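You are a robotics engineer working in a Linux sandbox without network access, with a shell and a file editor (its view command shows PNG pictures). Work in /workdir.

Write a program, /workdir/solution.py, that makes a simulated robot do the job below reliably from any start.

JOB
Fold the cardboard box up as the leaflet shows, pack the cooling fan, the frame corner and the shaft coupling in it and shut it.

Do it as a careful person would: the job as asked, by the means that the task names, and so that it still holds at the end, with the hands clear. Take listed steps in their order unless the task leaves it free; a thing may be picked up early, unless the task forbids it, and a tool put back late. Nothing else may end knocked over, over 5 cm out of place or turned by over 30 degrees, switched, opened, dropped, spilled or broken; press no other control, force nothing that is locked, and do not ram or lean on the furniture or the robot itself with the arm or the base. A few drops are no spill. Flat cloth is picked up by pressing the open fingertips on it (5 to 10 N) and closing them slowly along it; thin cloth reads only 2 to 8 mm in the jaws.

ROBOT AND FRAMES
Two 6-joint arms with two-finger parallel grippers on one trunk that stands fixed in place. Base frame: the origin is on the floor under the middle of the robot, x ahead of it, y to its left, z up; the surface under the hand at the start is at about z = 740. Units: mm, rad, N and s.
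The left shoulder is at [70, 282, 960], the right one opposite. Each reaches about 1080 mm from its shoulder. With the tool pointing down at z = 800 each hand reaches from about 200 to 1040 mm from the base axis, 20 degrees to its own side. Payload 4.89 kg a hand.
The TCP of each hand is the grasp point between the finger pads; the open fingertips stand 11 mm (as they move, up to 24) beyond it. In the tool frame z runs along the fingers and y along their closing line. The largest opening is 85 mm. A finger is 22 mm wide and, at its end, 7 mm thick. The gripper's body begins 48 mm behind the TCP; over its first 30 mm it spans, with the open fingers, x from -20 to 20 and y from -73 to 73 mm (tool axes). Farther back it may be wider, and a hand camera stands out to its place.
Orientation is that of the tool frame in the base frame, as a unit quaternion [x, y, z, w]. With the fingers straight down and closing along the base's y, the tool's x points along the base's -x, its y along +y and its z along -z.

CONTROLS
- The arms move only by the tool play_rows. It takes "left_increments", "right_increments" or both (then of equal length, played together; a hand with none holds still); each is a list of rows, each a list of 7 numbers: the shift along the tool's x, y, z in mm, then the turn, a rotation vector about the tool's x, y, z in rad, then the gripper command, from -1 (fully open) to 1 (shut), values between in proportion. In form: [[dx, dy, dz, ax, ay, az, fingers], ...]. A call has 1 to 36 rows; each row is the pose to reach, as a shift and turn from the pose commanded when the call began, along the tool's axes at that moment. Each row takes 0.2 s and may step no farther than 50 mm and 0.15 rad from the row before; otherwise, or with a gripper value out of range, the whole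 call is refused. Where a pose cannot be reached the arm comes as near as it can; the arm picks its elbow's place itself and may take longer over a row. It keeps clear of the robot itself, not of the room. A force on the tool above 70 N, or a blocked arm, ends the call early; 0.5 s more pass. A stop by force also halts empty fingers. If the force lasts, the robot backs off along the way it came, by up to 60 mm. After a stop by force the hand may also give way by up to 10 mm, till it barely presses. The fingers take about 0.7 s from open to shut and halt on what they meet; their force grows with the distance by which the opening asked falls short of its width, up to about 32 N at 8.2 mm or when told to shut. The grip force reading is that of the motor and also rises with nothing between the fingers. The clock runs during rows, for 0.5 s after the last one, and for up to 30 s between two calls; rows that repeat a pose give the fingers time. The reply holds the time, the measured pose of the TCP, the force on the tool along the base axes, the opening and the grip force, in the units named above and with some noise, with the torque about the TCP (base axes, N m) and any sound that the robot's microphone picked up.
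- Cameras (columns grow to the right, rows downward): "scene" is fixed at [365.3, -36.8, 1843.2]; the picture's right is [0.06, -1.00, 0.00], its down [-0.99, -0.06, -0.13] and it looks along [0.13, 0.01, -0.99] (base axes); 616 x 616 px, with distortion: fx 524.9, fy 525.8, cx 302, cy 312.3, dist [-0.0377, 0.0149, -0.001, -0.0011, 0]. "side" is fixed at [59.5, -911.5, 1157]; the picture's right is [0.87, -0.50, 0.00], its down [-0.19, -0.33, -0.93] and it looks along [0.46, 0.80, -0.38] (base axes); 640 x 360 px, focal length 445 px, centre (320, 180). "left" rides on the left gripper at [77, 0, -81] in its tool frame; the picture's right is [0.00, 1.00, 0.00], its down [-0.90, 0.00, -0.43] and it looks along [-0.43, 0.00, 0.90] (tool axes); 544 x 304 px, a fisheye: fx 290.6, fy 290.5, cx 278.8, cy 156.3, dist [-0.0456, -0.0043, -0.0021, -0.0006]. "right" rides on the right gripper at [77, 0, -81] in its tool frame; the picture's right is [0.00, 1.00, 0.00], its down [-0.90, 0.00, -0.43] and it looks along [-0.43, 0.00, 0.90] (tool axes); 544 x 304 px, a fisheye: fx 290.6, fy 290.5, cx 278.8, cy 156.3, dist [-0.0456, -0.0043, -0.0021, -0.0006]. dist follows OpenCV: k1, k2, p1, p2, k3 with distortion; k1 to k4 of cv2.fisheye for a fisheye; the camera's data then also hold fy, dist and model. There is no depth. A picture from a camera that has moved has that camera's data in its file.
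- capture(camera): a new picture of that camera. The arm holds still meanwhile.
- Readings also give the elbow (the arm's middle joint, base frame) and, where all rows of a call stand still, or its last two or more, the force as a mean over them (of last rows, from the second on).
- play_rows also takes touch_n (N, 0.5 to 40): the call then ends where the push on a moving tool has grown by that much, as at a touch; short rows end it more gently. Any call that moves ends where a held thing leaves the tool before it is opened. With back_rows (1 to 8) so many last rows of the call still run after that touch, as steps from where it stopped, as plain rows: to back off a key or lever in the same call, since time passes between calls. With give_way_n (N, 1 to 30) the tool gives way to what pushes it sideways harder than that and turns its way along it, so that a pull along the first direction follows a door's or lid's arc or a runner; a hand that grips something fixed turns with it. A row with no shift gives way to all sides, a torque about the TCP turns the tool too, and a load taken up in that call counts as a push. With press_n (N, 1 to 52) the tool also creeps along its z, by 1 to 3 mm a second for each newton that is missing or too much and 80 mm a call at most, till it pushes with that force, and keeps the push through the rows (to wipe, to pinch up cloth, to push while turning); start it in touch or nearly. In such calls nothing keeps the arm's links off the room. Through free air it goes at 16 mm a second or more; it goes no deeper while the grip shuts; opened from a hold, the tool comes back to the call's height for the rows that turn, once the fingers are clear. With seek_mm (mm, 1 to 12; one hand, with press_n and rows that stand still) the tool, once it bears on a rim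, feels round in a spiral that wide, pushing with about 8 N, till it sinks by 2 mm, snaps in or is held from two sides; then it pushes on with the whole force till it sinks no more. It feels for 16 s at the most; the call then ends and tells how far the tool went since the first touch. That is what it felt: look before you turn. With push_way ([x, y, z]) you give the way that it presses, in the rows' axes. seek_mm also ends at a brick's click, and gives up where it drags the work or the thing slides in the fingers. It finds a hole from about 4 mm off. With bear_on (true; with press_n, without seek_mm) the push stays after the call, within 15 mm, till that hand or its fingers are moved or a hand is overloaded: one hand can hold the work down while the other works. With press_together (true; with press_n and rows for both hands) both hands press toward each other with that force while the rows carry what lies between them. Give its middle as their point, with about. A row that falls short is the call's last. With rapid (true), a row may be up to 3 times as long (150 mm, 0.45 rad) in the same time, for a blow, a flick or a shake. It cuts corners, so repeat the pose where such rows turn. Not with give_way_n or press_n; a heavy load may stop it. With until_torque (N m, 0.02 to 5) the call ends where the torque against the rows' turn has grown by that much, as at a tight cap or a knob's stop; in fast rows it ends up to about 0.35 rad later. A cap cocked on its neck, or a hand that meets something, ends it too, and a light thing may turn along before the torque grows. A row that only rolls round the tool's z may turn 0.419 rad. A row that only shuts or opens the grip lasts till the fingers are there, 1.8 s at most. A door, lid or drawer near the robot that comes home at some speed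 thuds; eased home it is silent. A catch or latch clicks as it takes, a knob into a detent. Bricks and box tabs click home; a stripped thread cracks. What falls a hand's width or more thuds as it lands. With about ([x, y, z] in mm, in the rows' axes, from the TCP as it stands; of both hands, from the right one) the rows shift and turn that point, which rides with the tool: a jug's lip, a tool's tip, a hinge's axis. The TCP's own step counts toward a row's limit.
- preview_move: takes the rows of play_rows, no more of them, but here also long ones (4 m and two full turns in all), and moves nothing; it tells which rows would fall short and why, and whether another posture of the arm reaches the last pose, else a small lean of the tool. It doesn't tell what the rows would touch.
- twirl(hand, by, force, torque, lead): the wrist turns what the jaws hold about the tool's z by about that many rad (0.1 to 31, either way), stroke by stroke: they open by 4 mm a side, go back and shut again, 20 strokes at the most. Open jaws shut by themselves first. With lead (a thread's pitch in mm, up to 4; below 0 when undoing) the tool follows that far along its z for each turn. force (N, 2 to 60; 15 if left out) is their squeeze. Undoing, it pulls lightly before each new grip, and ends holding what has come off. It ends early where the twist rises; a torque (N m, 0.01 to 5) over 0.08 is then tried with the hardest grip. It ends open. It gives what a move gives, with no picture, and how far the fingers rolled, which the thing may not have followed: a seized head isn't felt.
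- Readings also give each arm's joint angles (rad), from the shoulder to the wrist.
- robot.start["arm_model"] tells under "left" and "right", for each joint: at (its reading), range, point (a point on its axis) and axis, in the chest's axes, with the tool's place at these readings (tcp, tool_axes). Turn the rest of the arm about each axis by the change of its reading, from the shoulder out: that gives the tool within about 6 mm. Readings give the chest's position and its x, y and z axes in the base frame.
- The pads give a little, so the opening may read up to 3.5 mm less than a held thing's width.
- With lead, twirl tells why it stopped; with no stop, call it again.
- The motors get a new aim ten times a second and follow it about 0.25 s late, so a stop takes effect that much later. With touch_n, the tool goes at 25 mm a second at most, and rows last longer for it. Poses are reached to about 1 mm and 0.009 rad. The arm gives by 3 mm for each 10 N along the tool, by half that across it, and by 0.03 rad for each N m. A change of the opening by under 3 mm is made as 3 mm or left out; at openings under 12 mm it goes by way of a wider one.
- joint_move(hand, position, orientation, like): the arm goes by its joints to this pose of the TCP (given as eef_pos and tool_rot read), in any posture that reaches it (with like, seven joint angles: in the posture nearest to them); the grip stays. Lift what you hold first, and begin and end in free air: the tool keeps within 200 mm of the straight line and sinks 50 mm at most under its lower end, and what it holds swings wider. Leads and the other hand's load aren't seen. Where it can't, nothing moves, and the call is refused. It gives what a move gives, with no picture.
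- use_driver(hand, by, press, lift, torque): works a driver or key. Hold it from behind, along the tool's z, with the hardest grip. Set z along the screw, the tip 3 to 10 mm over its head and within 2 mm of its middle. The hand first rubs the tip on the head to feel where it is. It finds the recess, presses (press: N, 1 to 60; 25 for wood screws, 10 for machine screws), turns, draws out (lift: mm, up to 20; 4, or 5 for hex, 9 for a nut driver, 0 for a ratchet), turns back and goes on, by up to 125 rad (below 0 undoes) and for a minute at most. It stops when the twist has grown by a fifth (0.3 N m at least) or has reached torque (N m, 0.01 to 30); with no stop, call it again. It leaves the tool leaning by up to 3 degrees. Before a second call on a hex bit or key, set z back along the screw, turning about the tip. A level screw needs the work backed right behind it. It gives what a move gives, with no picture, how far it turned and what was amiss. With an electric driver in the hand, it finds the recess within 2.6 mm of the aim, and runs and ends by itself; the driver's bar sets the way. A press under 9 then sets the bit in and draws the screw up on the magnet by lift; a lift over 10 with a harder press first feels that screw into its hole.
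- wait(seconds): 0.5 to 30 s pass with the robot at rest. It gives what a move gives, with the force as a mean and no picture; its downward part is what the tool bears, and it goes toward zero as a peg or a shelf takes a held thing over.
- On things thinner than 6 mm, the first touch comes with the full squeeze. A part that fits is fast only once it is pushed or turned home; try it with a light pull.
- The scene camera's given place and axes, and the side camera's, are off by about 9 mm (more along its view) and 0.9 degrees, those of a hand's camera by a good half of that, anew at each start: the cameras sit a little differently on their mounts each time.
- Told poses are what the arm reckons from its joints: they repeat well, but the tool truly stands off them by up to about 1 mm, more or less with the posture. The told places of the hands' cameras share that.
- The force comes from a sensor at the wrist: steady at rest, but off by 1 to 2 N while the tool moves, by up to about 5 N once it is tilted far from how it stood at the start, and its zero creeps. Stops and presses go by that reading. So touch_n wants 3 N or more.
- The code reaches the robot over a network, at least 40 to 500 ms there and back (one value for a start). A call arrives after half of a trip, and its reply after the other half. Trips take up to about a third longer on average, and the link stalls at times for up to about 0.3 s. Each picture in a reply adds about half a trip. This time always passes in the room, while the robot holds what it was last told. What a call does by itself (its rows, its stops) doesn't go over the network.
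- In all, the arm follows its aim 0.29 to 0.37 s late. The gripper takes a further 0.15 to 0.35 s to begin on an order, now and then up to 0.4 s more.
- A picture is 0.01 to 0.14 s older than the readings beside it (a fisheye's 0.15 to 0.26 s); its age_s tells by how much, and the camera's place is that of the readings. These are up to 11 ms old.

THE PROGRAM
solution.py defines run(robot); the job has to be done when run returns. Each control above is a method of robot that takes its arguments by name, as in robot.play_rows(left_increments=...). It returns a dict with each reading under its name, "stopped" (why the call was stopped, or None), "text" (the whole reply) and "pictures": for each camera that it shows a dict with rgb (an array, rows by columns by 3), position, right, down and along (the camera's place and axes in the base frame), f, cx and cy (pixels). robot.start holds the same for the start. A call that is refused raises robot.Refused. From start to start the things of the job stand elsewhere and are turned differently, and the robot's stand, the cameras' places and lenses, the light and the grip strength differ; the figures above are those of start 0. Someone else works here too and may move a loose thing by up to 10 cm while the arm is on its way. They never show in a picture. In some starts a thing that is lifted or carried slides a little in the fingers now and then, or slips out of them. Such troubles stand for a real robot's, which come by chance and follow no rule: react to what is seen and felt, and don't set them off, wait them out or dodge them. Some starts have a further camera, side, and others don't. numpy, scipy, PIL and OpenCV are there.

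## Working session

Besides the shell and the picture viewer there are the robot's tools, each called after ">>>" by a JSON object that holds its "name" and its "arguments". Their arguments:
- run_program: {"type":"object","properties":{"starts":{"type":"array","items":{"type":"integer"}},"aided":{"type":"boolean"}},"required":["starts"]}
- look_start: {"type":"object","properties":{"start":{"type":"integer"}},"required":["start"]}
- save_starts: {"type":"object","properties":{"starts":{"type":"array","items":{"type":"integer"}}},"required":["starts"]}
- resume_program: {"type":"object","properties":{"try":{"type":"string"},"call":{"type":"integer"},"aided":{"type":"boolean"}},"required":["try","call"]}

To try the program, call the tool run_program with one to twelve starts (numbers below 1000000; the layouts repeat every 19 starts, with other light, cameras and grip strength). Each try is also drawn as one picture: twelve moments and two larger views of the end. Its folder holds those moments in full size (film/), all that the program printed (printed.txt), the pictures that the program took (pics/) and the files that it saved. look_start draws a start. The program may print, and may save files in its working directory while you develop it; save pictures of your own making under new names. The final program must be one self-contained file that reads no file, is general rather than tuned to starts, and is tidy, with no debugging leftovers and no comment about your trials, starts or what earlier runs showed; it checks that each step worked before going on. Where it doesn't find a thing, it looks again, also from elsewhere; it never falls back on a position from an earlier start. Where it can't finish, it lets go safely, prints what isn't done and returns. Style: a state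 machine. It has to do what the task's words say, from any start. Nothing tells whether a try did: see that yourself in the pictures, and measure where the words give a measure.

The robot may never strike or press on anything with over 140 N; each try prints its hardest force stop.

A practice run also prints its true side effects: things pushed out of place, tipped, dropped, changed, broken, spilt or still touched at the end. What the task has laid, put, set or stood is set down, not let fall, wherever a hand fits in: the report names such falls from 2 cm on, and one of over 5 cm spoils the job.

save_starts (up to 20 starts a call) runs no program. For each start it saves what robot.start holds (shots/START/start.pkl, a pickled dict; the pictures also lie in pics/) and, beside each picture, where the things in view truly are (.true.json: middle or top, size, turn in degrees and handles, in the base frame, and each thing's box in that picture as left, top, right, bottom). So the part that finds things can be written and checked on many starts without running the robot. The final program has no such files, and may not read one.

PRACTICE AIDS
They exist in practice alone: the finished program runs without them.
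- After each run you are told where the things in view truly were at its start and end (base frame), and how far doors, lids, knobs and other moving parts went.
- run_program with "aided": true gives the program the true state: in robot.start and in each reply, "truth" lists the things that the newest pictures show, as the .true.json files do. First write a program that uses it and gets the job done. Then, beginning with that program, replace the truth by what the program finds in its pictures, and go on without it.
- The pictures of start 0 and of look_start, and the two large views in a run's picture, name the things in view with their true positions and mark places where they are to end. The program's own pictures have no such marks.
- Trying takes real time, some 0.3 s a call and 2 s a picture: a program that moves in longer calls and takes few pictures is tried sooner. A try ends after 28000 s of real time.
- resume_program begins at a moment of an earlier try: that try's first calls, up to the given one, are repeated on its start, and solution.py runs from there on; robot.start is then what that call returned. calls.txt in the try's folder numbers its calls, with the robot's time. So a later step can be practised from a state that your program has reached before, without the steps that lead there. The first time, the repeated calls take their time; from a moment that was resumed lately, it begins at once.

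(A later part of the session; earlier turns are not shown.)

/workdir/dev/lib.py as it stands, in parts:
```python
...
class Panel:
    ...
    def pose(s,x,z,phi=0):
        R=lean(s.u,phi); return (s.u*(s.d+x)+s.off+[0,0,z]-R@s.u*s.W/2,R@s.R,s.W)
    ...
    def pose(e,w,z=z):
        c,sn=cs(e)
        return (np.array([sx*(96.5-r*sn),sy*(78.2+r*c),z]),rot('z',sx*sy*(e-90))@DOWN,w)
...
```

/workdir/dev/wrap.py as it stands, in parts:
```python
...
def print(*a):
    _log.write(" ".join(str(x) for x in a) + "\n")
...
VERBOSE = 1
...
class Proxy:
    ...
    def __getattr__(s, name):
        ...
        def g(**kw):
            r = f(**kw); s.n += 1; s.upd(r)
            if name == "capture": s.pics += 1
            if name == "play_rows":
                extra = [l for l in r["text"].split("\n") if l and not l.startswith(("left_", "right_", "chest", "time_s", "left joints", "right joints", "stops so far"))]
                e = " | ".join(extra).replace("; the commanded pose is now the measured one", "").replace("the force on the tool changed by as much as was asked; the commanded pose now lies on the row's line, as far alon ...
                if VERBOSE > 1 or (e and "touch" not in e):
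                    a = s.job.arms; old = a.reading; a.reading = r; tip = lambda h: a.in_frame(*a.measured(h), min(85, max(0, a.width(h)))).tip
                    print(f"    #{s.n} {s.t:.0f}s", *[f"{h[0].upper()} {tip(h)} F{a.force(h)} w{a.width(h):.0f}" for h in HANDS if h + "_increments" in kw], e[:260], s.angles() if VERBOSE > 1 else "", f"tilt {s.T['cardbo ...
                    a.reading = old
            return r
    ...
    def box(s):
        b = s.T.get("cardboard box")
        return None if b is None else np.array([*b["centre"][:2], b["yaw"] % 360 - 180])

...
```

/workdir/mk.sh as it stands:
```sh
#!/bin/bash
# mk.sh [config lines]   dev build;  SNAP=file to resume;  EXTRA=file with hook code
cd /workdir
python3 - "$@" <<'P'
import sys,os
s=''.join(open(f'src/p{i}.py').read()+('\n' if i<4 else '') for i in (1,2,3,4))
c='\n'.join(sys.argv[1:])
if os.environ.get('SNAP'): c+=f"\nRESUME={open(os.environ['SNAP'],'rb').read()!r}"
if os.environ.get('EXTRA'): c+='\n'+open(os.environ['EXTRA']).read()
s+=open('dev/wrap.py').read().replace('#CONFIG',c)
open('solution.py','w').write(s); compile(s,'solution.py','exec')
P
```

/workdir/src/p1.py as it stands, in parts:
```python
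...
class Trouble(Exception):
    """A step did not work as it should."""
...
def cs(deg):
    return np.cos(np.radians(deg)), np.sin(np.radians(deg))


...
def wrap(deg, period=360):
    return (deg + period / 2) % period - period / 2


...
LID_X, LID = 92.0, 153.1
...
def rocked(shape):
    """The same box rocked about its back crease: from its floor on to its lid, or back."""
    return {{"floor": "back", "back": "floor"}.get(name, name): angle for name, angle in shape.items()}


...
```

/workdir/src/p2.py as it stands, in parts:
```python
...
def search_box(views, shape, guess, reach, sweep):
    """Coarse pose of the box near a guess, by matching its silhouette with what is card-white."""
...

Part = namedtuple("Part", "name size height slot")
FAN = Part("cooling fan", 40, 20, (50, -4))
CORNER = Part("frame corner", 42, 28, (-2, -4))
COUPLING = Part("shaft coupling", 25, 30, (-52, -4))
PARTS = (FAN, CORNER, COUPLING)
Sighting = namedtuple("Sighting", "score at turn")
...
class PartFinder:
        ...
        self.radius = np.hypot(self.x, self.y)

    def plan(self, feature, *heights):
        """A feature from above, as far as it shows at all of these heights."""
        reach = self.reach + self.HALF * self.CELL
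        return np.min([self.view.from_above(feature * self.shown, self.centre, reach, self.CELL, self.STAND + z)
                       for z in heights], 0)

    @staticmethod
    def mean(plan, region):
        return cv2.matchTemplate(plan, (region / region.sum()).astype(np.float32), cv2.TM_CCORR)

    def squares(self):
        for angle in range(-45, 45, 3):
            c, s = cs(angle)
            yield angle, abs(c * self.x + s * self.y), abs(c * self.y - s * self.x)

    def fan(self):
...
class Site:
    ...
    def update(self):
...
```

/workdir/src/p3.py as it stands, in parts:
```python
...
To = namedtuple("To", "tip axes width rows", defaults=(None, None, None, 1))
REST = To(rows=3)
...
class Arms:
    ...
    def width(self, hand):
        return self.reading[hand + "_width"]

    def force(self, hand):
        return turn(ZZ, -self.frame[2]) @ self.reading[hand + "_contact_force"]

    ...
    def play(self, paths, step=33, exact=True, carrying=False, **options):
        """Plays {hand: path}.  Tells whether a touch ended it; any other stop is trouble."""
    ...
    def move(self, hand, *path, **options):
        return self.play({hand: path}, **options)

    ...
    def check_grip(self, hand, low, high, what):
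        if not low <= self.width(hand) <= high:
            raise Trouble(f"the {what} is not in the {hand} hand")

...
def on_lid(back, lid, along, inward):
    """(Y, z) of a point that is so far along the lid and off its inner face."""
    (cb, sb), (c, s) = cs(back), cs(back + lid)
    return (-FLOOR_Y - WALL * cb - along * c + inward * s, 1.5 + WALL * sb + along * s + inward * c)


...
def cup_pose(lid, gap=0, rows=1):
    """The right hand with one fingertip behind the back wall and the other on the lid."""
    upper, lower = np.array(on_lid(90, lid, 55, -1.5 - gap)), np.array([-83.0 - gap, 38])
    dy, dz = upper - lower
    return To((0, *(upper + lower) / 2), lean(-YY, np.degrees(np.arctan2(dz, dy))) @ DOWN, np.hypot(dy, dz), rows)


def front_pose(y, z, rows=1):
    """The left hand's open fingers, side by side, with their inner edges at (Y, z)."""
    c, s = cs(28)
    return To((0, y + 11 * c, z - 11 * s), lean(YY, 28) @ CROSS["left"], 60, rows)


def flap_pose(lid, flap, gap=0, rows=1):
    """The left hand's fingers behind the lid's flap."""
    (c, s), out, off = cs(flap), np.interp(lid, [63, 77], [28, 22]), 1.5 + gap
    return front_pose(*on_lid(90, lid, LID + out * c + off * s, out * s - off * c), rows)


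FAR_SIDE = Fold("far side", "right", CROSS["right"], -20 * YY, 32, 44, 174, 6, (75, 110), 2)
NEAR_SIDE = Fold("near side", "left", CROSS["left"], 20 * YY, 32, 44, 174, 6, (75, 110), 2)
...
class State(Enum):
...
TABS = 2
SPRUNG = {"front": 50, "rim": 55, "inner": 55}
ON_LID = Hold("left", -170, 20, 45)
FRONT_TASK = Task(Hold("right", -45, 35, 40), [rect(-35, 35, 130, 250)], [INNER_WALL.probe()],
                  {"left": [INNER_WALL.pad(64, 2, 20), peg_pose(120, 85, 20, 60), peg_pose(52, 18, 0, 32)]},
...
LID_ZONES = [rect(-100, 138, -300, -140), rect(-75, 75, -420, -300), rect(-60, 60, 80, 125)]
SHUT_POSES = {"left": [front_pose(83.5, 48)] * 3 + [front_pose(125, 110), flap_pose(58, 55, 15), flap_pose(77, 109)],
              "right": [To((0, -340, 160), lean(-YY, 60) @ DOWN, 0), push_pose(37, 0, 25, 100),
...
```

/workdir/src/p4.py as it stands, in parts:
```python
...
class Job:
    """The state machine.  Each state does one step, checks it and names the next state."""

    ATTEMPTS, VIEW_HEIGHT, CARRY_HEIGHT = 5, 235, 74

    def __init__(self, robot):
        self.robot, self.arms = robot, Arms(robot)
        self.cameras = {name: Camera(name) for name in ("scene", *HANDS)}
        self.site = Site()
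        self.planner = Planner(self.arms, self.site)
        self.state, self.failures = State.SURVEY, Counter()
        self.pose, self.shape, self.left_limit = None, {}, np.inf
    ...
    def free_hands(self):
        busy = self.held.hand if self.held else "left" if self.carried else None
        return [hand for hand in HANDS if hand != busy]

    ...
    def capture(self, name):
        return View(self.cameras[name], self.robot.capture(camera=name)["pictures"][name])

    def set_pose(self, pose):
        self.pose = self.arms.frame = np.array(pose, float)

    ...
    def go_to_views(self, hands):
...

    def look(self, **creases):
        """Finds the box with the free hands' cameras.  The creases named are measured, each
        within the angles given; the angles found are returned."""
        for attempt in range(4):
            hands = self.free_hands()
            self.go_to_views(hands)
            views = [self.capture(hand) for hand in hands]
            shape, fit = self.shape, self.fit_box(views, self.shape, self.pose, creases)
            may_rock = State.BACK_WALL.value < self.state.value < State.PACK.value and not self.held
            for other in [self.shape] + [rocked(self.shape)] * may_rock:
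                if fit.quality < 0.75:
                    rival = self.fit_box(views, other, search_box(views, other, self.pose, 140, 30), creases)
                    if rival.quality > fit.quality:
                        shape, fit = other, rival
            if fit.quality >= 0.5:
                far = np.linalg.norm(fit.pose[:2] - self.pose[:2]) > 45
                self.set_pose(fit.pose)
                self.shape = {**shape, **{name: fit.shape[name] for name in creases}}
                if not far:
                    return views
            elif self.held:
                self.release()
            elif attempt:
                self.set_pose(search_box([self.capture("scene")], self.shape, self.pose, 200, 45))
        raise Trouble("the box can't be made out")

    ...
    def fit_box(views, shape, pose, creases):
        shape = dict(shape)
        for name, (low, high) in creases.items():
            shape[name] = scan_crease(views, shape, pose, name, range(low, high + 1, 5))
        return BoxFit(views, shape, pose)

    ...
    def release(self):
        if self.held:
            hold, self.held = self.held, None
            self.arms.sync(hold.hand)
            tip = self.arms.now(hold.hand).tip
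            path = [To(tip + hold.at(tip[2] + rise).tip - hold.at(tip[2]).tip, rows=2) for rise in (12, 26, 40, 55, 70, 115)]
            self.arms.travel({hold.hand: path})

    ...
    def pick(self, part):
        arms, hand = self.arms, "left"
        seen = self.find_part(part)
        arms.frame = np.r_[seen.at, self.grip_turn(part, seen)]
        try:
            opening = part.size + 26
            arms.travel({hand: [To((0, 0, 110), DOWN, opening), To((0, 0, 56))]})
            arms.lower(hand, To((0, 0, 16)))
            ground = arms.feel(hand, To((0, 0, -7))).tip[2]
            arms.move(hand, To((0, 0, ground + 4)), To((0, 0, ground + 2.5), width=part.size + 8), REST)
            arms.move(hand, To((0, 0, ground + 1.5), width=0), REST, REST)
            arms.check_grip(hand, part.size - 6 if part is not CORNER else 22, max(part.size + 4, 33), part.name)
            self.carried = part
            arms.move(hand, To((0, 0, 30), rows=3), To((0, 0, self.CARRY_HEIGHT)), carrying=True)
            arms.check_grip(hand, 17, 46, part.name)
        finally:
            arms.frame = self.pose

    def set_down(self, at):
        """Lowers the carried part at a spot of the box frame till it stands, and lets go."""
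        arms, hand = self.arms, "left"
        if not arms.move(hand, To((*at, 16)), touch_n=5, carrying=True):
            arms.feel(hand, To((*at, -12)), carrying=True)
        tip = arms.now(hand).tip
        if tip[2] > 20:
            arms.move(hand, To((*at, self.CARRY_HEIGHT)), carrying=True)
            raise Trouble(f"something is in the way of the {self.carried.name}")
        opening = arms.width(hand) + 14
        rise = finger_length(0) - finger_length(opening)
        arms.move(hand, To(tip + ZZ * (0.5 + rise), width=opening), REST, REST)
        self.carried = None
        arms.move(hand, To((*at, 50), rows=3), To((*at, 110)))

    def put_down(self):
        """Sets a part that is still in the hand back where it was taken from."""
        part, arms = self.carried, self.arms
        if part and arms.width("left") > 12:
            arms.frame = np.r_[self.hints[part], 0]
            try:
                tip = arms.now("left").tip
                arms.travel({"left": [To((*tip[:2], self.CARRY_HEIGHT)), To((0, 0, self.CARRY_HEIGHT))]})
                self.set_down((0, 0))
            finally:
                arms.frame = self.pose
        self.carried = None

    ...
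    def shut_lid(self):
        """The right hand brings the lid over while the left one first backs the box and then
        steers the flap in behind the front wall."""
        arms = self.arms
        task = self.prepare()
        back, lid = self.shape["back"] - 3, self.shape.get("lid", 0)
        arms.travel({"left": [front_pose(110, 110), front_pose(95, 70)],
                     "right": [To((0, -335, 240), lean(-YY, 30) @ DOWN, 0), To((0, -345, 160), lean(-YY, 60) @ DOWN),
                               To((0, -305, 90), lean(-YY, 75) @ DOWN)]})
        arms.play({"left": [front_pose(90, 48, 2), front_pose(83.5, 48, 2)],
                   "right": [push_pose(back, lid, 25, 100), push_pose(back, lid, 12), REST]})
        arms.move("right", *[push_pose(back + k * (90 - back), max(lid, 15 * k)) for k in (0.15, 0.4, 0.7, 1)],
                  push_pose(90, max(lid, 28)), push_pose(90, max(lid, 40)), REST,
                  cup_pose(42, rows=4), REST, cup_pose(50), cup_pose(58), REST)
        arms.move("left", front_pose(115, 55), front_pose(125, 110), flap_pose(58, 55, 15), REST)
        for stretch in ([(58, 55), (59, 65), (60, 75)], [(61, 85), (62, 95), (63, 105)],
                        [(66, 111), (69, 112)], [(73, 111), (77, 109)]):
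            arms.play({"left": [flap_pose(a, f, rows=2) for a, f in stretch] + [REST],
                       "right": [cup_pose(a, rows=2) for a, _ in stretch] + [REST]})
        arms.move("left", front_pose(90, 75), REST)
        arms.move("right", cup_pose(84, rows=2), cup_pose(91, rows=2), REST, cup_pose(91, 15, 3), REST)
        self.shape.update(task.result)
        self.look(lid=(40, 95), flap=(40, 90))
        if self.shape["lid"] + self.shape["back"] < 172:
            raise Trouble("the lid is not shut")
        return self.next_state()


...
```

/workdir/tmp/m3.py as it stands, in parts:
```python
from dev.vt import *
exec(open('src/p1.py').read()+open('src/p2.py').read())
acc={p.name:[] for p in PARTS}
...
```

View /workdir/tmp/a.png

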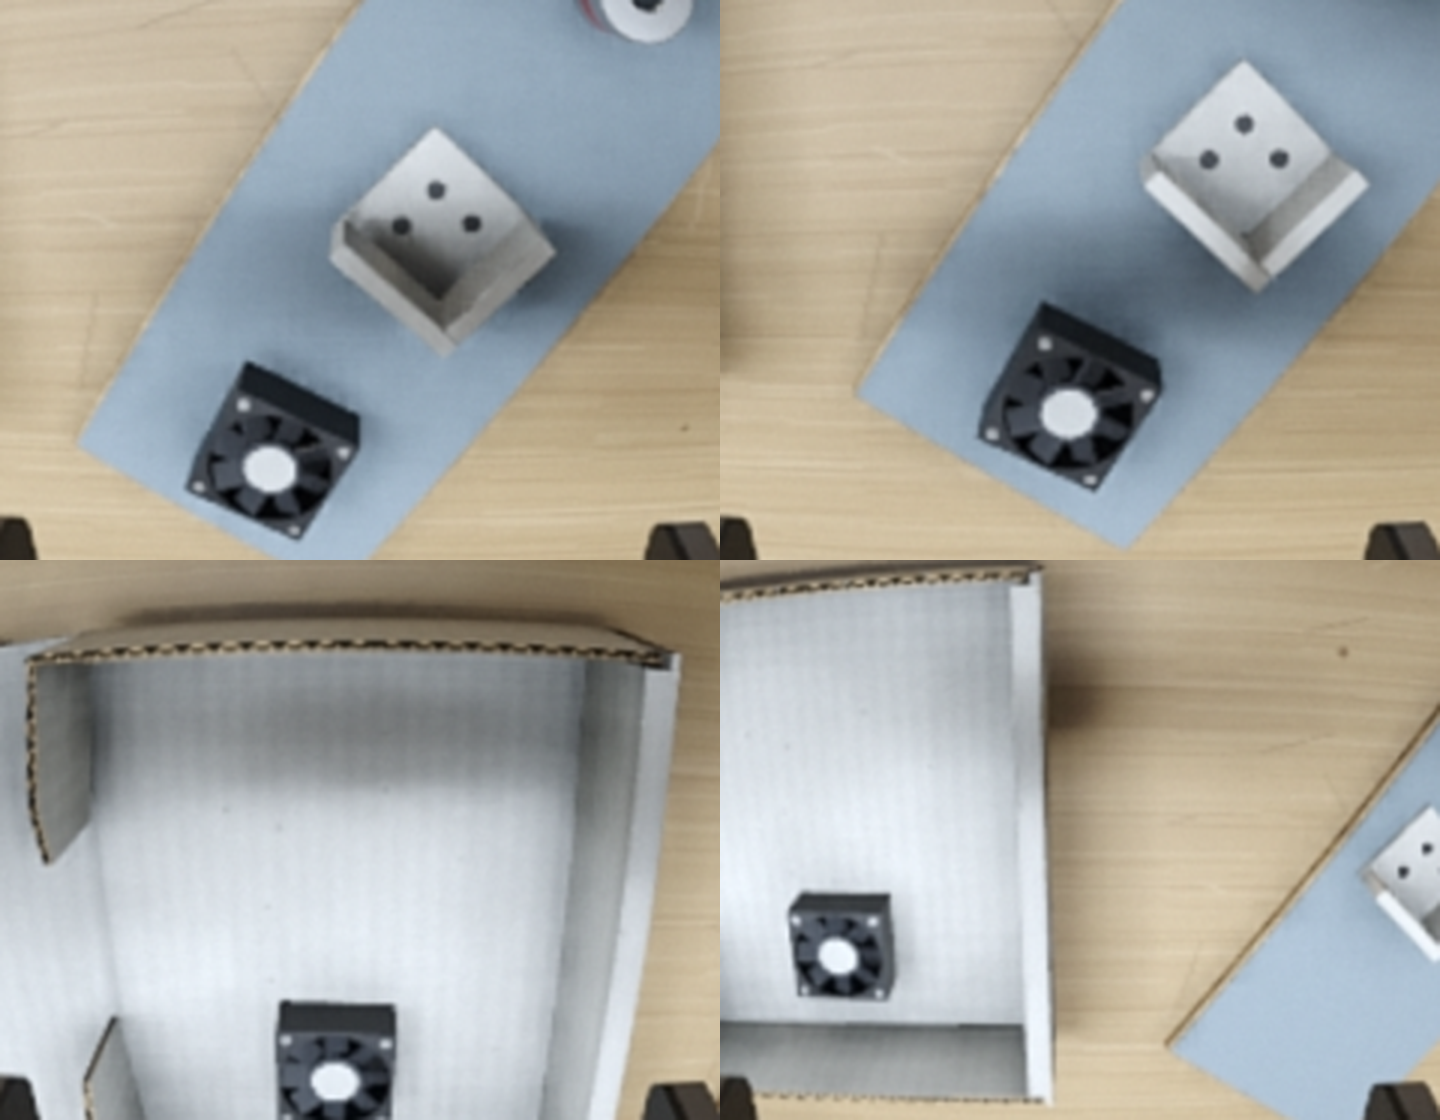

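```bash
cd /workdir && python3 - <<'E'
p=open('src/p2.py').read()
p=p.replace('''Part = namedtuple("Part", "name size height slot")
FAN = Part("cooling fan", 40, 20, (50, -4))
CORNER = Part("frame corner", 42, 28, (-2, -4))
COUPLING = Part("shaft coupling", 25, 30, (-52, -4))
''','''# `level` is the fingertips' height over the ground as they shut, `held` the opening with the part
# in them.  The corner is pinched above its base plate, by the wall that lies between the fingers.
Part = namedtuple("Part", "name size height level held slot")
FAN = Part("cooling fan", 40, 20, 1.5, (34, 44), (50, -4))
CORNER = Part("frame corner", 42, 28, 10, (2.5, 12), (-2, -4))
COUPLING = Part("shaft coupling", 25, 30, 1.5, (19, 33), (-52, -4))
''')
open('src/p2.py','w').write(p)

p=open('src/p3.py').read()
a=p.index('def flap_pose('); b=p.index('FAR_SIDE = Fold')
p=p[:a]+'''def flap_pose(lid, flap, rows=1):
    """The left hand's fingers behind the lid's flap."""
    c, s = cs(flap)
    return front_pose(*on_lid(90, lid, LID + 20 * c + 1.5 * s, 20 * s - 1.5 * c), rows)


'''+p[b:]
p=p.replace("front_pose(125, 110), flap_pose(58, 55, 15), flap_pose(77, 109)]","front_pose(125, 185), flap_pose(44, 55), flap_pose(77, 122)]")
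p=p.replace('''SPRUNG = {"front": 50, "rim": 55, "inner": 55}
''','''SPRUNG = {"front": 50, "rim": 55, "inner": 55}
AJAR = {"back": 49, "lid": 43, "flap": 56}
''')
open('src/p3.py','w').write(p)

p=open('src/p4.py').read()
a=p.index('    def look(self'); b=p.index('    @staticmethod\n    def fit_box')
p=p[:a]+'''    def likely_shapes(self):
        """The shape the box is expected in, and those it may have taken by itself."""
        if self.state is State.SHUT and self.shape.get("lid"):
            return [self.shape, {**self.shape, **AJAR}]
        if State.BACK_WALL.value < self.state.value < State.PACK.value and not self.held:
            return [self.shape, rocked(self.shape)]
        return [self.shape]

    def look(self, **creases):
        """Finds the box with the free hands' cameras.  The creases named are measured, each
        within the angles given."""
        for attempt in range(4):
            hands = self.free_hands()
            self.go_to_views(hands)
            views = [self.capture(hand) for hand in hands]
            shape, fit = self.shape, self.fit_box(views, self.shape, self.pose, creases)
            for other in self.likely_shapes():
                if fit.quality < 0.75:
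                    rival = self.fit_box(views, other, search_box(views, other, self.pose, 140, 30), creases)
                    if rival.quality > fit.quality:
                        shape, fit = other, rival
            if fit.quality >= 0.5:
                far = np.linalg.norm(fit.pose[:2] - self.pose[:2]) > 45
                self.set_pose(fit.pose)
                self.shape = {**shape, **{name: fit.shape[name] for name in creases}}
                if not far:
                    return
            elif self.held:
                self.release()
            elif attempt:
                self.set_pose(search_box([self.capture("scene")], self.shape, self.pose, 200, 30))
        raise Trouble("the box can't be made out")

'''+p[b:]
p=p.replace("5, 235, 74","5, 235, 80")
p=p.replace('''            arms.move(hand, To((0, 0, ground + 4)), To((0, 0, ground + 2.5), width=part.size + 8), REST)
            arms.move(hand, To((0, 0, ground + 1.5), width=0), REST, REST)
            arms.check_grip(hand, part.size - 6 if part is not CORNER else 22, max(part.size + 4, 33), part.name)
''','''            level = ground + part.level
            arms.move(hand, To((0, 0, level + 2.5)), To((0, 0, level + 1), width=part.size + 8), REST)
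            arms.move(hand, To((0, 0, level), width=0), REST, REST)
            arms.check_grip(hand, *part.held, part.name)
''')
p=p.replace("arms.check_grip(hand, 17, 46, part.name)","arms.check_grip(hand, *part.held, part.name)")
p=p.replace('''        if not arms.move(hand, To((*at, 16)), touch_n=5, carrying=True):''','''        level = self.carried.level
        if not arms.move(hand, To((*at, 15 + level)), touch_n=5, carrying=True):''')
p=p.replace("if tip[2] > 20:","if tip[2] > 18 + level:")
p=p.replace('if part and arms.width("left") > 12:','if part and arms.width("left") > 2:')
a=p.index('        arms.move("left", front_pose(115, 55)'); b=p.index('        if self.shape["lid"] + self.shape["back"] < 172')
p=p[:a]+'''        self.shape.update(AJAR)
        arms.move("left", front_pose(115, 55), front_pose(125, 185), flap_pose(44, flap),
                  *[flap_pose(a, flap, 2) for a in (49, 54, 58)], REST)
        for stretch in ([(59, 65), (60, 78), (61, 90)], [(62, 100), (63, 110), (65, 118)],
                        [(69, 123), (73, 124), (77, 122)]):
            arms.play({"left": [flap_pose(a, f, 2) for a, f in stretch] + [REST],
                       "right": [cup_pose(a, rows=2) for a, _ in stretch] + [REST]})
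        arms.play({"left": [To(rows=2), front_pose(78, 72, 6), front_pose(95, 80), REST],
                   "right": [cup_pose(83, rows=3), cup_pose(86, rows=5), REST]})
        arms.move("right", cup_pose(91, rows=2), REST, cup_pose(91, 15, 3), REST)
        self.shape.update(task.result)
        self.look()
        self.look(lid=(30, 95), back=(40, 90))
'''+p[b:]
p=p.replace('''        back, lid = self.shape["back"] - 3, self.shape.get("lid", 0)''','''        back, lid, flap = self.shape["back"] - 3, self.shape.get("lid", 0), self.shape["flap"]''')
open('src/p4.py','w').write(p)
p=open('dev/wrap.py').read()
p=p.replace('''f"tilt {s.T['cardboard box']['tilt']}" if''','''(f"box {s.box()}" if VERBOSE > 2 else ""), f"tilt {s.T['cardboard box']['tilt']}" if''')
open('dev/wrap.py','w').write(p)
E
cat > dev/x7.py <<'E'
def HOOK(job,state): print(job.shape)
E
SNAP=runs/045_start9/snap_105_PACK.b64 EXTRA=dev/x7.py ./mk.sh "VERBOSE=3"
```

```text
(no output)
```

>>> {"name": "resume_program", "arguments": {"try": "045_start9", "call": 241, "aided": true}}

```text
start 9: the program ran to its end; ended at 674 s after 51 calls; force stops 0; side effects: none; picture: runs/046_start9/film.png
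truly, at the start (base frame, mm): cardboard box middle [420.0, -55.0, 741.0], turned -179.0 degrees; cooling fan middle [543.0, 267.0, 758.0], turned -118.0 degrees; cardboard box inside top [420.0, -57.0, 743.0], turned -179.0 degrees; frame corner middle [472.0, 315.0, 762.0], turned -132.0 degrees; shaft coupling middle [402.0, 363.0, 763.0], turned -124.0 degrees; cardboard box leaflet middle [707.0, -160.0, 873.0], turned -89.0 degrees; cardboard box left side middle [544.0, -52.0, 741.0], turned to 0.0 degrees (shut 90.0, open 0.0); cardboard box left front ear middle [541.0, 56.0, 741.0], turned to -0.0 degrees (shut 90.0, open 0.0); cardboard box left back ear middle [547.0, -160.0, 741.0], turned to 0.0 degrees (shut 90.0, open 0.0); spares board middle [472.0, 315.0, 744.0], turned -124.0 degrees; cardboard box front wall middle [417.0, 54.0, 741.0], turned to -0.0 degrees (shut 90.0, open 0.0); cardboard box wall top middle [416.0, 85.0, 741.0], turned to -0.0 degrees (shut 90.0, open 0.0); cardboard box inner wall middle [415.0, 115.0, 741.0], turned to -0.0 degrees (shut 90.0, open 0.0); cardboard box back wall middle [423.0, -164.0, 741.0], turned to -0.0 degrees (shut 90.0, open 0.0); cardboard box left lid wing middle [539.0, -269.0, 741.0], turned to 0.0 degrees (shut 90.0, open 0.0); cardboard box right side middle [296.0, -58.0, 741.0], turned to 0.0 degrees (shut 90.0, open 0.0)
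truly, at the end (base frame, mm): cardboard box middle [442.0, 66.0, 741.0], turned 180.0 degrees; cooling fan middle [493.0, 62.0, 753.0], turned -92.0 degrees; cardboard box inside top [442.0, 64.0, 743.0], turned 180.0 degrees; frame corner middle [439.0, 43.0, 757.0], turned -91.0 degrees; cardboard box wall top middle [442.0, 144.0, 797.0], turned to 89.6 degrees (shut 90.0, open 0.0); cardboard box lid middle [442.0, 58.0, 798.0], turned to 91.2 degrees (shut 90.0, open 0.0); cardboard box lid flap middle [442.0, 136.0, 777.0], turned to 88.4 degrees (shut 90.0, open 0.0); cardboard box right front ear middle [375.0, 144.0, 769.0], turned to 89.6 degrees (shut 90.0, open 0.0); cardboard box front wall middle [442.0, 147.0, 769.0], turned to 89.5 degrees (shut 90.0, open 0.0); cardboard box inner wall middle [442.0, 140.0, 769.0], turned to 89.6 degrees (shut 90.0, open 0.0); cardboard box right lid wing middle [351.0, 62.0, 777.0], turned to 92.2 degrees (shut 90.0, open 0.0); cardboard box right side middle [345.0, 66.0, 769.0], turned to 89.6 degrees (shut 90.0, open 0.0); cardboard box left lid wing middle [533.0, 62.0, 777.0], turned to 92.9 degrees (shut 90.0, open 0.0); cardboard box left side middle [539.0, 66.0, 769.0], turned to 89.6 degrees (shut 90.0, open 0.0); cardboard box right back ear middle [375.0, -13.0, 769.0], turned to 89.5 degrees (shut 90.0, open 0.0); cardboard box back wall middle [442.0, -17.0, 769.0], turned to 87.6 degrees (shut 90.0, open 0.0)
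truly, parts that move: cardboard box left side turns from 90 (shut) to 0 (open) degrees: 0 at the start, 0 to 90.4 on the way, 89.6 at the end; cardboard box left front ear turns from 90 (shut) to 0 (open) degrees: -0 at the start, -0 to -0 on the way, -0 at the end; cardboard box left back ear turns from 90 (shut) to 0 (open) degrees: 0 at the start, 0 to 90 on the way, 89.5 at the end; cardboard box front wall turns from 90 (shut) to 0 (open) degrees: -0 at the start, -0 to 90 on the way, 89.5 at the end; cardboard box wall top turns from 90 (shut) to 0 (open) degrees: -0 at the start, -0 to 93.9 on the way, 89.6 at the end; cardboard box inner wall turns from 90 (shut) to 0 (open) degrees: -0 at the start, -0 to 89.6 on the way, 89.6 at the end; cardboard box back wall turns from 90 (shut) to 0 (open) degrees: -0 at the start, -0 to 90.4 on the way, 87.6 at the end; cardboard box left lid wing turns from 90 (shut) to 0 (open) degrees: 0 at the start, 0 to 94 on the way, 92.9 at the end
```

```bash
cd /workdir && cut -c1-200 runs/046_start9/log.txt | awk '/== SHUT/{p=1} p||NR<18' | head -60
```

```text
== PACK #0 568s pics 0 lid flap=54 rim=90 N.side=90 N.front ear=90 N.back ear=85 inner=89 N.lid wing=93 front=90 back=31 F.back ear=85
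{'far side': 89, 'far front ear': 90, 'far back ear': 86, 'near side': 89, 'near front ear': 90, 'near back ear': 86, 'front': np.float64(89.6145314731253), 'rim': 90, 'inner': 90, 'back': np.float64(
    #1 570s L [428.8 314.4 154.9] F[-0.4 -0.8 -0.1] w85  F.lid wing=94 box [442.  64.   1.] 
  sight frame corner left 0.70 [474.9 314.6] -42 err [ 2.9 -0.4] yaw -132.0
    #3 574s L [ 0.  -0.6 55.9] F[ 0.5 -0.5  0.2] w68  F.side=90 box [442.  64.   1.] 
    #4 576s L [ 0.1 -0.1 15.8] F[ 0.8 -0.3  0. ] w68   box [442.  64.   1.] 
    #5 578s L [-0.2  0.1  8. ] F[ 0.1 -1.   0.5] w68 stopped in row 6 (left hand): touch  box [442.  64.   1.] 
    #6 580s L [-0.1 -0.1 19.1] F[ 0.2 -0.7 -0.8] w50   box [442.  64.   1.] 
    #7 582s L [-0.   0.2 18. ] F[-0.2 -0.2 -0.4] w6   box [442.  64.   1.] 
    #8 584s L [ 0.3  0.3 79.7] F[-0.1 -0.1 -0.3] w6   box [442.  64.   1.] 
    #9 587s L [-1.9 -3.9 79.8] F[ 0.2  0.1 -0.7] w6   box [442.  64.   1.] 
  #10 587s fit r q0.71 [71.] [443.   63.9   0.5] moved [-2.7 -0.7  0.9] err [ 1.  -0.1 -0.5]   0.2s
  #10 587s fit r q0.71 [71.] [443.   63.9   0.5] moved [-2.7 -0.7  0.9] err [ 1.  -0.1 -0.5]   0.2s
    #11 591s L [-1.7 -4.2 24.7] F[ 0.2  0.5 -0.7] w6   box [442.  64.   1.] 
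    #12 593s L [-1.6 -4.2 13. ] F[-0.7 -0.4  1. ] w6 stopped in row 9 (left hand): touch  box [442.  64.   1.] 
    #13 596s L [-1.6 -4.2 13.1] F[-0.7 -0.5  0.2] w20   box [442.  64.   1.] 
    #14 598s L [ -2.9  -4.1 109.8] F[ 0.3 -0.5 -1.4] w20   box [442.  64.   1.] 
== SHUT #32 633s pics 6 
{'far side': 89, 'far front ear': 90, 'far back ear': 86, 'near side': 89, 'near front ear': 90, 'near back ear': 86, 'front': np.float64(89.6145314731253), 'rim': 90, 'inner': 90, 'back': np.float64(
    #34 636s L [-39.9  90.4 234.3] F[-0.1 -0.7 -0.8] w85   box [442.  64.   1.] 
  #36 636s fit l+r q0.71 [67. 74.] [444.6  64.5  -0.1] moved [ 0.1 -0.1  0.1] err [ 2.6  0.5 -1.1]   0.2s
  #36 636s fit l+r q0.71 [67. 74.] [444.6  64.5  -0.1] moved [ 0.1 -0.1  0.1] err [ 2.6  0.5 -1.1]   0.2s
    #37 641s L [ -0.1 104.7  65.4] F[-0.8 -0.3 -0.1] w60 R [  -0.2 -305.2   89.7] F[-0.8 -1.7 -0.3] w0   box [442.  64.   1.] 
    #38 643s L [ 0.1 93.1 42.9] F[-0.3 -0.2  0.2] w60 R [   0.6 -193.    37.3] F[-0.9 -2.3 -1. ] w0  back=34 box [442.  64.   1.] 
    #39 649s R [  0.4 -59.8  63.4] F[-1.  -1.4  2. ] w69  N.back ear=90 lid=55 back=90 F.back ear=90 box [442.  65.   0.] 
    #40 653s L [  0.2  77.6 127.2] F[-1.4 -1.2  0.6] w60  lid flap=58 lid=57 box [442.  66.   0.] 
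    #41 656s L [  0.1  73.6 109.2] F[-1.   1.9  2.1] w60 R [  0.  -58.6  61.5] F[ 0.6 -3.1 -1.1] w69  lid flap=76 lid=67 back=85 box [442.  65.   0.] 
    #42 659s L [-0.2 68.3 96.6] F[0.4 4.5 2.8] w60 R [ -0.1 -58.3  59.8] F[-0.8 -4.5 -2.2] w66  lid flap=103 lid=70 box [442.  66.   0.] 
    #43 662s L [ 0.1 72.9 66.4] F[ 0.4  2.2 -1. ] w60 R [ -0.  -56.   55.8] F[-1.9 -2.5  1.5] w64  lid flap=110 lid=78 box [442.  66.   0.] 
    #44 664s L [-0.  84.9 66. ] F[-0.3 -0.6 -0.5] w60 R [  0.1 -54.9  51.4] F[-0.3 -0.6  2.2] w61 stopped in row 8 (right hand): the held thing left the tool lid flap=92 lid=86 back=87 box [442.  66. 
    #45 666s L [ -0.6 104.3  74.7] F[ 0.2 -0.5 -0.6] w60 R [  0.  -54.9  51.2] F[-0.7  0.2  2.3] w61   box [442.  66.   0.] 
    #46 669s R [ -0.1 -61.8  55.6] F[ 0.2  0.1 -1. ] w80  lid flap=88 lid=91 box [442.  66.   0.] 
    #47 673s L [-39.2  90.9 280.2] F[-0.4  0.1 -0.6] w85 R [ -39.1 -255.9  279.3] F[-0.1  0.7 -1.2] w85   box [442.  66.   0.] 
  #49 673s fit l+r q0.79 [93. 68.] [446.2  66.6  -0.5] moved [ 1.6  2.1 -0.4] err [ 4.2  0.6 -0.5] {'far side': 94, 'lid': 95}  0.2s
  #51 673s fit l+r q0.70 [79. 65.] [441.3  66.9   0. ] moved [-4.9  0.4  0.5] err [-0.7  0.9  0. ]   0.2s
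  #51 673s fit l+r q0.70 [79. 64.] [441.3  66.9  -0. ] moved [-0.9  0.4  0.5] err [-0.7  0.9 -0. ]   0.2s
  #51 673s fit l+r q0.28 [44. 13.] [448.3  89.3  -0.2] moved [2.1 6.8 9.3] err [ 6.3 23.3 -0.2] {'far side': 95, 'lid': 76}  0.3s
The box is folded, packed and shut.
== end #51 673s pics 12 {}
```

```bash
cd /workdir && python3 - <<'E'
p=open('src/p4.py').read()
p=p.replace('''        self.look()
        self.look(lid=(30, 95), back=(40, 90))
        if self.shape["lid"] + self.shape["back"] < 172:''','''        self.look(lid=(30, 90))
        if self.shape["lid"] + self.shape["back"] < 172:''')
p=p.replace('''        arms.move("right", cup_pose(91, rows=2), REST, cup_pose(91, 15, 3), REST)
''','''        arms.move("right", cup_pose(91, rows=2), REST)
        if arms.force("right")[2] > 12:
            raise Trouble("the lid is jammed")
        arms.move("right", cup_pose(91, 15, 3), REST)
''')
open('src/p4.py','w').write(p)
E
mkdir -p bak/src_order1 && cp src/*.py bak/src_order1/; ./mk.sh "VERBOSE=2"
```

```text
(no output)
```

>>> {"name": "run_program", "arguments": {"starts": [0,1,2,3,4,5,6,7,8,10,11,18], "aided": true}}

```text
start 0: the program ran to its end; ended at 740 s after 297 calls; force stops 1, the hardest at 70 N; side effects: none; picture: runs/047_start0/film.png
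truly, at the start (base frame, mm): cardboard box middle [424.0, -193.0, 741.0], turned 179.0 degrees; cooling fan middle [617.0, 293.0, 758.0], turned -7.0 degrees; cardboard box inside top [424.0, -195.0, 743.0], turned 179.0 degrees; frame corner middle [598.0, 210.0, 762.0], turned -21.0 degrees; shaft coupling middle [578.0, 127.0, 763.0], turned -13.0 degrees; spares board middle [598.0, 210.0, 744.0], turned -13.0 degrees; cardboard box leaflet middle [814.0, -259.0, 873.0], turned -94.0 degrees; cardboard box left side middle [548.0, -195.0, 741.0], turned to 0.0 degrees (shut 90.0, open 0.0); cardboard box left back ear middle [546.0, -303.0, 741.0], turned to 0.0 degrees (shut 90.0, open 0.0); cardboard box left front ear middle [549.0, -88.0, 741.0], turned to -0.0 degrees (shut 90.0, open 0.0); cardboard box back wall middle [422.0, -303.0, 741.0], turned to -0.0 degrees (shut 90.0, open 0.0); cardboard box left lid wing middle [534.0, -412.0, 741.0], turned to 0.0 degrees (shut 90.0, open 0.0); cardboard box front wall middle [425.0, -84.0, 741.0], turned to -0.0 degrees (shut 90.0, open 0.0); printed cone middle [1010.0, 380.0, 775.0], turned -90.0 degrees; trial print middle [1030.0, 300.0, 785.0], turned -76.0 degrees; cardboard box wall top middle [426.0, -53.0, 741.0], turned to -0.0 degrees (shut 90.0, open 0.0)
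truly, at the end (base frame, mm): cardboard box middle [549.0, -68.0, 741.0], turned 179.0 degrees; cooling fan middle [604.0, -73.0, 753.0], turned -91.0 degrees; cardboard box inside top [549.0, -70.0, 743.0], turned 179.0 degrees; frame corner middle [548.0, -90.0, 757.0], turned -92.0 degrees; shaft coupling middle [498.0, -71.0, 758.0], turned -15.0 degrees; cardboard box wall top middle [550.0, 11.0, 797.0], turned to 88.3 degrees (shut 90.0, open 0.0); cardboard box lid middle [549.0, -75.0, 797.0], turned to 92.0 degrees (shut 90.0, open 0.0); cardboard box lid flap middle [550.0, 2.0, 774.0], turned to 87.7 degrees (shut 90.0, open 0.0); cardboard box right front ear middle [483.0, 11.0, 769.0], turned to 89.6 degrees (shut 90.0, open 0.0); cardboard box inner wall middle [550.0, 7.0, 770.0], turned to 91.0 degrees (shut 90.0, open 0.0); cardboard box front wall middle [550.0, 14.0, 769.0], turned to 89.5 degrees (shut 90.0, open 0.0); cardboard box right lid wing middle [458.0, -70.0, 776.0], turned to 92.7 degrees (shut 90.0, open 0.0); cardboard box right side middle [453.0, -67.0, 769.0], turned to 89.6 degrees (shut 90.0, open 0.0); cardboard box left front ear middle [618.0, 9.0, 769.0], turned to 89.6 degrees (shut 90.0, open 0.0); cardboard box left lid wing middle [640.0, -73.0, 776.0], turned to 92.9 degrees (shut 90.0, open 0.0); cardboard box left side middle [646.0, -69.0, 769.0], turned to 89.6 degrees (shut 90.0, open 0.0)
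truly, parts that move: cardboard box left side turns from 90 (shut) to 0 (open) degrees: 0 at the start, 0 to 153.6 on the way, 89.6 at the end; cardboard box left back ear turns from 90 (shut) to 0 (open) degrees: 0 at the start, -59.7 to 157.1 on the way, 89.5 at the end; cardboard box left front ear turns from 90 (shut) to 0 (open) degrees: -0 at the start, -59.8 to 157.1 on the way, 89.6 at the end; cardboard box back wall turns from 90 (shut) to 0 (open) degrees: -0 at the start, -0.2 to 90.5 on the way, 87.7 at the end; cardboard box left lid wing turns from 90 (shut) to 0 (open) degrees: 0 at the start, 0 to 93.9 on the way, 92.9 at the end; cardboard box front wall turns from 90 (shut) to 0 (open) degrees: -0 at the start, -0.1 to 90.4 on the way, 89.5 at the end; cardboard box wall top turns from 90 (shut) to 0 (open) degrees: -0 at the start, -0 to 97.6 on the way, 88.3 at the end; cardboard box inner wall turns from 90 (shut) to 0 (open) degrees: -0 at the start, -0 to 108.1 on the way, 91 at the end

start 1: the program ran to its end; ended at 377 s after 157 calls; force stops 0; side effects: none; picture: runs/047_start1/film.png
truly, at the start (base frame, mm): cardboard box middle [445.0, -116.0, 741.0], turned -160.0 degrees; cooling fan middle [613.0, 142.0, 758.0], turned -131.0 degrees; cardboard box inside top [446.0, -117.0, 743.0], turned -160.0 degrees; frame corner middle [554.0, 204.0, 762.0], turned -145.0 degrees; shaft coupling middle [496.0, 266.0, 763.0], turned -137.0 degrees; cardboard box left lid wing middle [626.0, -280.0, 741.0], turned to 0.0 degrees (shut 90.0, open 0.0); cardboard box leaflet middle [807.0, -177.0, 873.0], turned -74.0 degrees; cardboard box left back ear middle [599.0, -174.0, 741.0], turned to 0.0 degrees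 (shut 90.0, open 0.0); cardboard box lid middle [518.0, -316.0, 741.0], turned to 0.0 degrees (shut 90.0, open 0.0); cardboard box lid flap middle [552.0, -409.0, 741.0], turned to 0.0 degrees (shut 90.0, open 0.0); cardboard box back wall middle [483.0, -218.0, 741.0], turned to -0.0 degrees (shut 90.0, open 0.0); cardboard box left side middle [562.0, -73.0, 741.0], turned to 0.0 degrees (shut 90.0, open 0.0); spares board middle [554.0, 204.0, 744.0], turned -137.0 degrees; cardboard box right lid wing middle [413.0, -358.0, 741.0], turned to 0.0 degrees (shut 90.0, open 0.0); cardboard box right back ear middle [366.0, -259.0, 741.0], turned to 0.0 degrees (shut 90.0, open 0.0); cardboard box left front ear middle [525.0, 28.0, 741.0], turned to -0.0 degrees (shut 90.0, open 0.0)
truly, at the end (base frame, mm): cardboard box middle [521.0, -225.0, 741.0], turned -170.0 degrees; cooling fan middle [613.0, 142.0, 758.0], turned -131.0 degrees; cardboard box inside top [522.0, -227.0, 743.0], turned -170.0 degrees; frame corner middle [554.0, 204.0, 762.0], turned -145.0 degrees; shaft coupling middle [496.0, 266.0, 763.0], turned -137.0 degrees; cardboard box right front ear middle [389.0, -146.0, 768.0], turned to -38.6 degrees (shut 90.0, open 0.0); cardboard box right back ear middle [468.0, -317.0, 770.0], turned to 84.5 degrees (shut 90.0, open 0.0); cardboard box left front ear middle [574.0, -134.0, 770.0], turned to 84.8 degrees (shut 90.0, open 0.0); cardboard box front wall middle [502.0, -118.0, 742.0], turned to 0.0 degrees (shut 90.0, open 0.0); cardboard box wall top middle [497.0, -87.0, 742.0], turned to -0.0 degrees (shut 90.0, open 0.0); cardboard box lid middle [559.0, -435.0, 742.0], turned to -0.1 degrees (shut 90.0, open 0.0); cardboard box inner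 wall middle [491.0, -57.0, 742.0], turned to -0.0 degrees (shut 90.0, open 0.0); cardboard box right side middle [425.0, -242.0, 769.0], turned to 87.8 degrees (shut 90.0, open 0.0); cardboard box right lid wing middle [448.0, -459.0, 742.0], turned to 0.1 degrees (shut 90.0, open 0.0); cardboard box back wall middle [541.0, -333.0, 742.0], turned to 0.1 degrees (shut 90.0, open 0.0); cardboard box left back ear middle [602.0, -293.0, 770.0], turned to 84.7 degrees (shut 90.0, open 0.0)
truly, parts that move: cardboard box left lid wing turns from 90 (shut) to 0 (open) degrees: 0 at the start, 0 to 0 on the way, 0 at the end; cardboard box left back ear turns from 90 (shut) to 0 (open) degrees: 0 at the start, -57.5 to 156.6 on the way, 84.7 at the end; cardboard box lid turns from 90 (shut) to 0 (open) degrees: 0 at the start, -0.4 to 0 on the way, -0.1 at the end; cardboard box lid flap turns from 90 (shut) to 0 (open) degrees: 0 at the start, 0 to 0 on the way, 0 at the end; cardboard box back wall turns from 90 (shut) to 0 (open) degrees: -0 at the start, -0 to 0.4 on the way, 0.1 at the end; cardboard box left side turns from 90 (shut) to 0 (open) degrees: 0 at the start, 0 to 152.7 on the way, 88.6 at the end; cardboard box right lid wing turns from 90 (shut) to 0 (open) degrees: 0 at the start, 0 to 0.1 on the way, 0.1 at the end; cardboard box right back ear turns from 90 (shut) to 0 (open) degrees: 0 at the start, -52.5 to 156.2 on the way, 84.5 at the end

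start 2: the program ran to its end; ended at 688 s after 290 calls; force stops 5, the hardest at 70 N; side effects: none; picture: runs/047_start2/film.png
truly, at the start (base frame, mm): cardboard box middle [429.0, -149.0, 741.0], turned -154.0 degrees; cooling fan middle [625.0, 177.0, 758.0], turned -108.0 degrees; cardboard box inside top [430.0, -151.0, 743.0], turned -154.0 degrees; frame corner middle [547.0, 212.0, 762.0], turned -122.0 degrees; shaft coupling middle [470.0, 247.0, 763.0], turned -114.0 degrees; cardboard box left lid wing middle [627.0, -293.0, 741.0], turned to 0.0 degrees (shut 90.0, open 0.0); cardboard box left back ear middle [588.0, -190.0, 741.0], turned to 0.0 degrees (shut 90.0, open 0.0); cardboard box leaflet middle [846.0, -54.0, 873.0], turned -102.0 degrees; cardboard box lid middle [524.0, -340.0, 741.0], turned to 0.0 degrees (shut 90.0, open 0.0); spares board middle [547.0, 212.0, 744.0], turned -114.0 degrees; cardboard box left side middle [540.0, -94.0, 741.0], turned to 0.0 degrees (shut 90.0, open 0.0); cardboard box back wall middle [478.0, -247.0, 741.0], turned to -0.0 degrees (shut 90.0, open 0.0); cardboard box lid flap middle [568.0, -429.0, 741.0], turned to 0.0 degrees (shut 90.0, open 0.0); cardboard box right lid wing middle [424.0, -394.0, 741.0], turned to 0.0 degrees (shut 90.0, open 0.0); cardboard box left front ear middle [492.0, 2.0, 741.0], turned to -0.0 degrees (shut 90.0, open 0.0); cardboard box right back ear middle [366.0, -301.0, 741.0], turned to 0.0 degrees (shut 90.0, open 0.0)
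truly, at the end (base frame, mm): cardboard box middle [565.0, -248.0, 741.0], turned 180.0 degrees; cooling fan middle [617.0, -252.0, 753.0], turned -93.0 degrees; cardboard box inside top [565.0, -250.0, 743.0], turned 180.0 degrees; frame corner middle [567.0, -269.0, 757.0], turned -91.0 degrees; shaft coupling middle [511.0, -252.0, 758.0], turned -116.0 degrees; cardboard box lid flap middle [564.0, -514.0, 867.0], turned to 53.7 degrees (shut 90.0, open 0.0); cardboard box right lid wing middle [473.0, -436.0, 827.0], turned to 93.4 degrees (shut 90.0, open 0.0); cardboard box lid middle [564.0, -444.0, 806.0], turned to -1.1 degrees (shut 90.0, open 0.0); cardboard box wall top middle [566.0, -170.0, 797.0], turned to 89.1 degrees (shut 90.0, open 0.0); cardboard box left lid wing middle [655.0, -437.0, 827.0], turned to 93.7 degrees (shut 90.0, open 0.0); cardboard box right front ear middle [498.0, -169.0, 769.0], turned to 89.6 degrees (shut 90.0, open 0.0); cardboard box front wall middle [566.0, -166.0, 769.0], turned to 89.5 degrees (shut 90.0, open 0.0); cardboard box inner wall middle [566.0, -173.0, 770.0], turned to 90.1 degrees (shut 90.0, open 0.0); cardboard box right side middle [468.0, -247.0, 769.0], turned to 89.6 degrees (shut 90.0, open 0.0); cardboard box left front ear middle [633.0, -170.0, 769.0], turned to 89.6 degrees (shut 90.0, open 0.0); cardboard box left side middle [662.0, -249.0, 769.0], turned to 90.0 degrees (shut 90.0, open 0.0)
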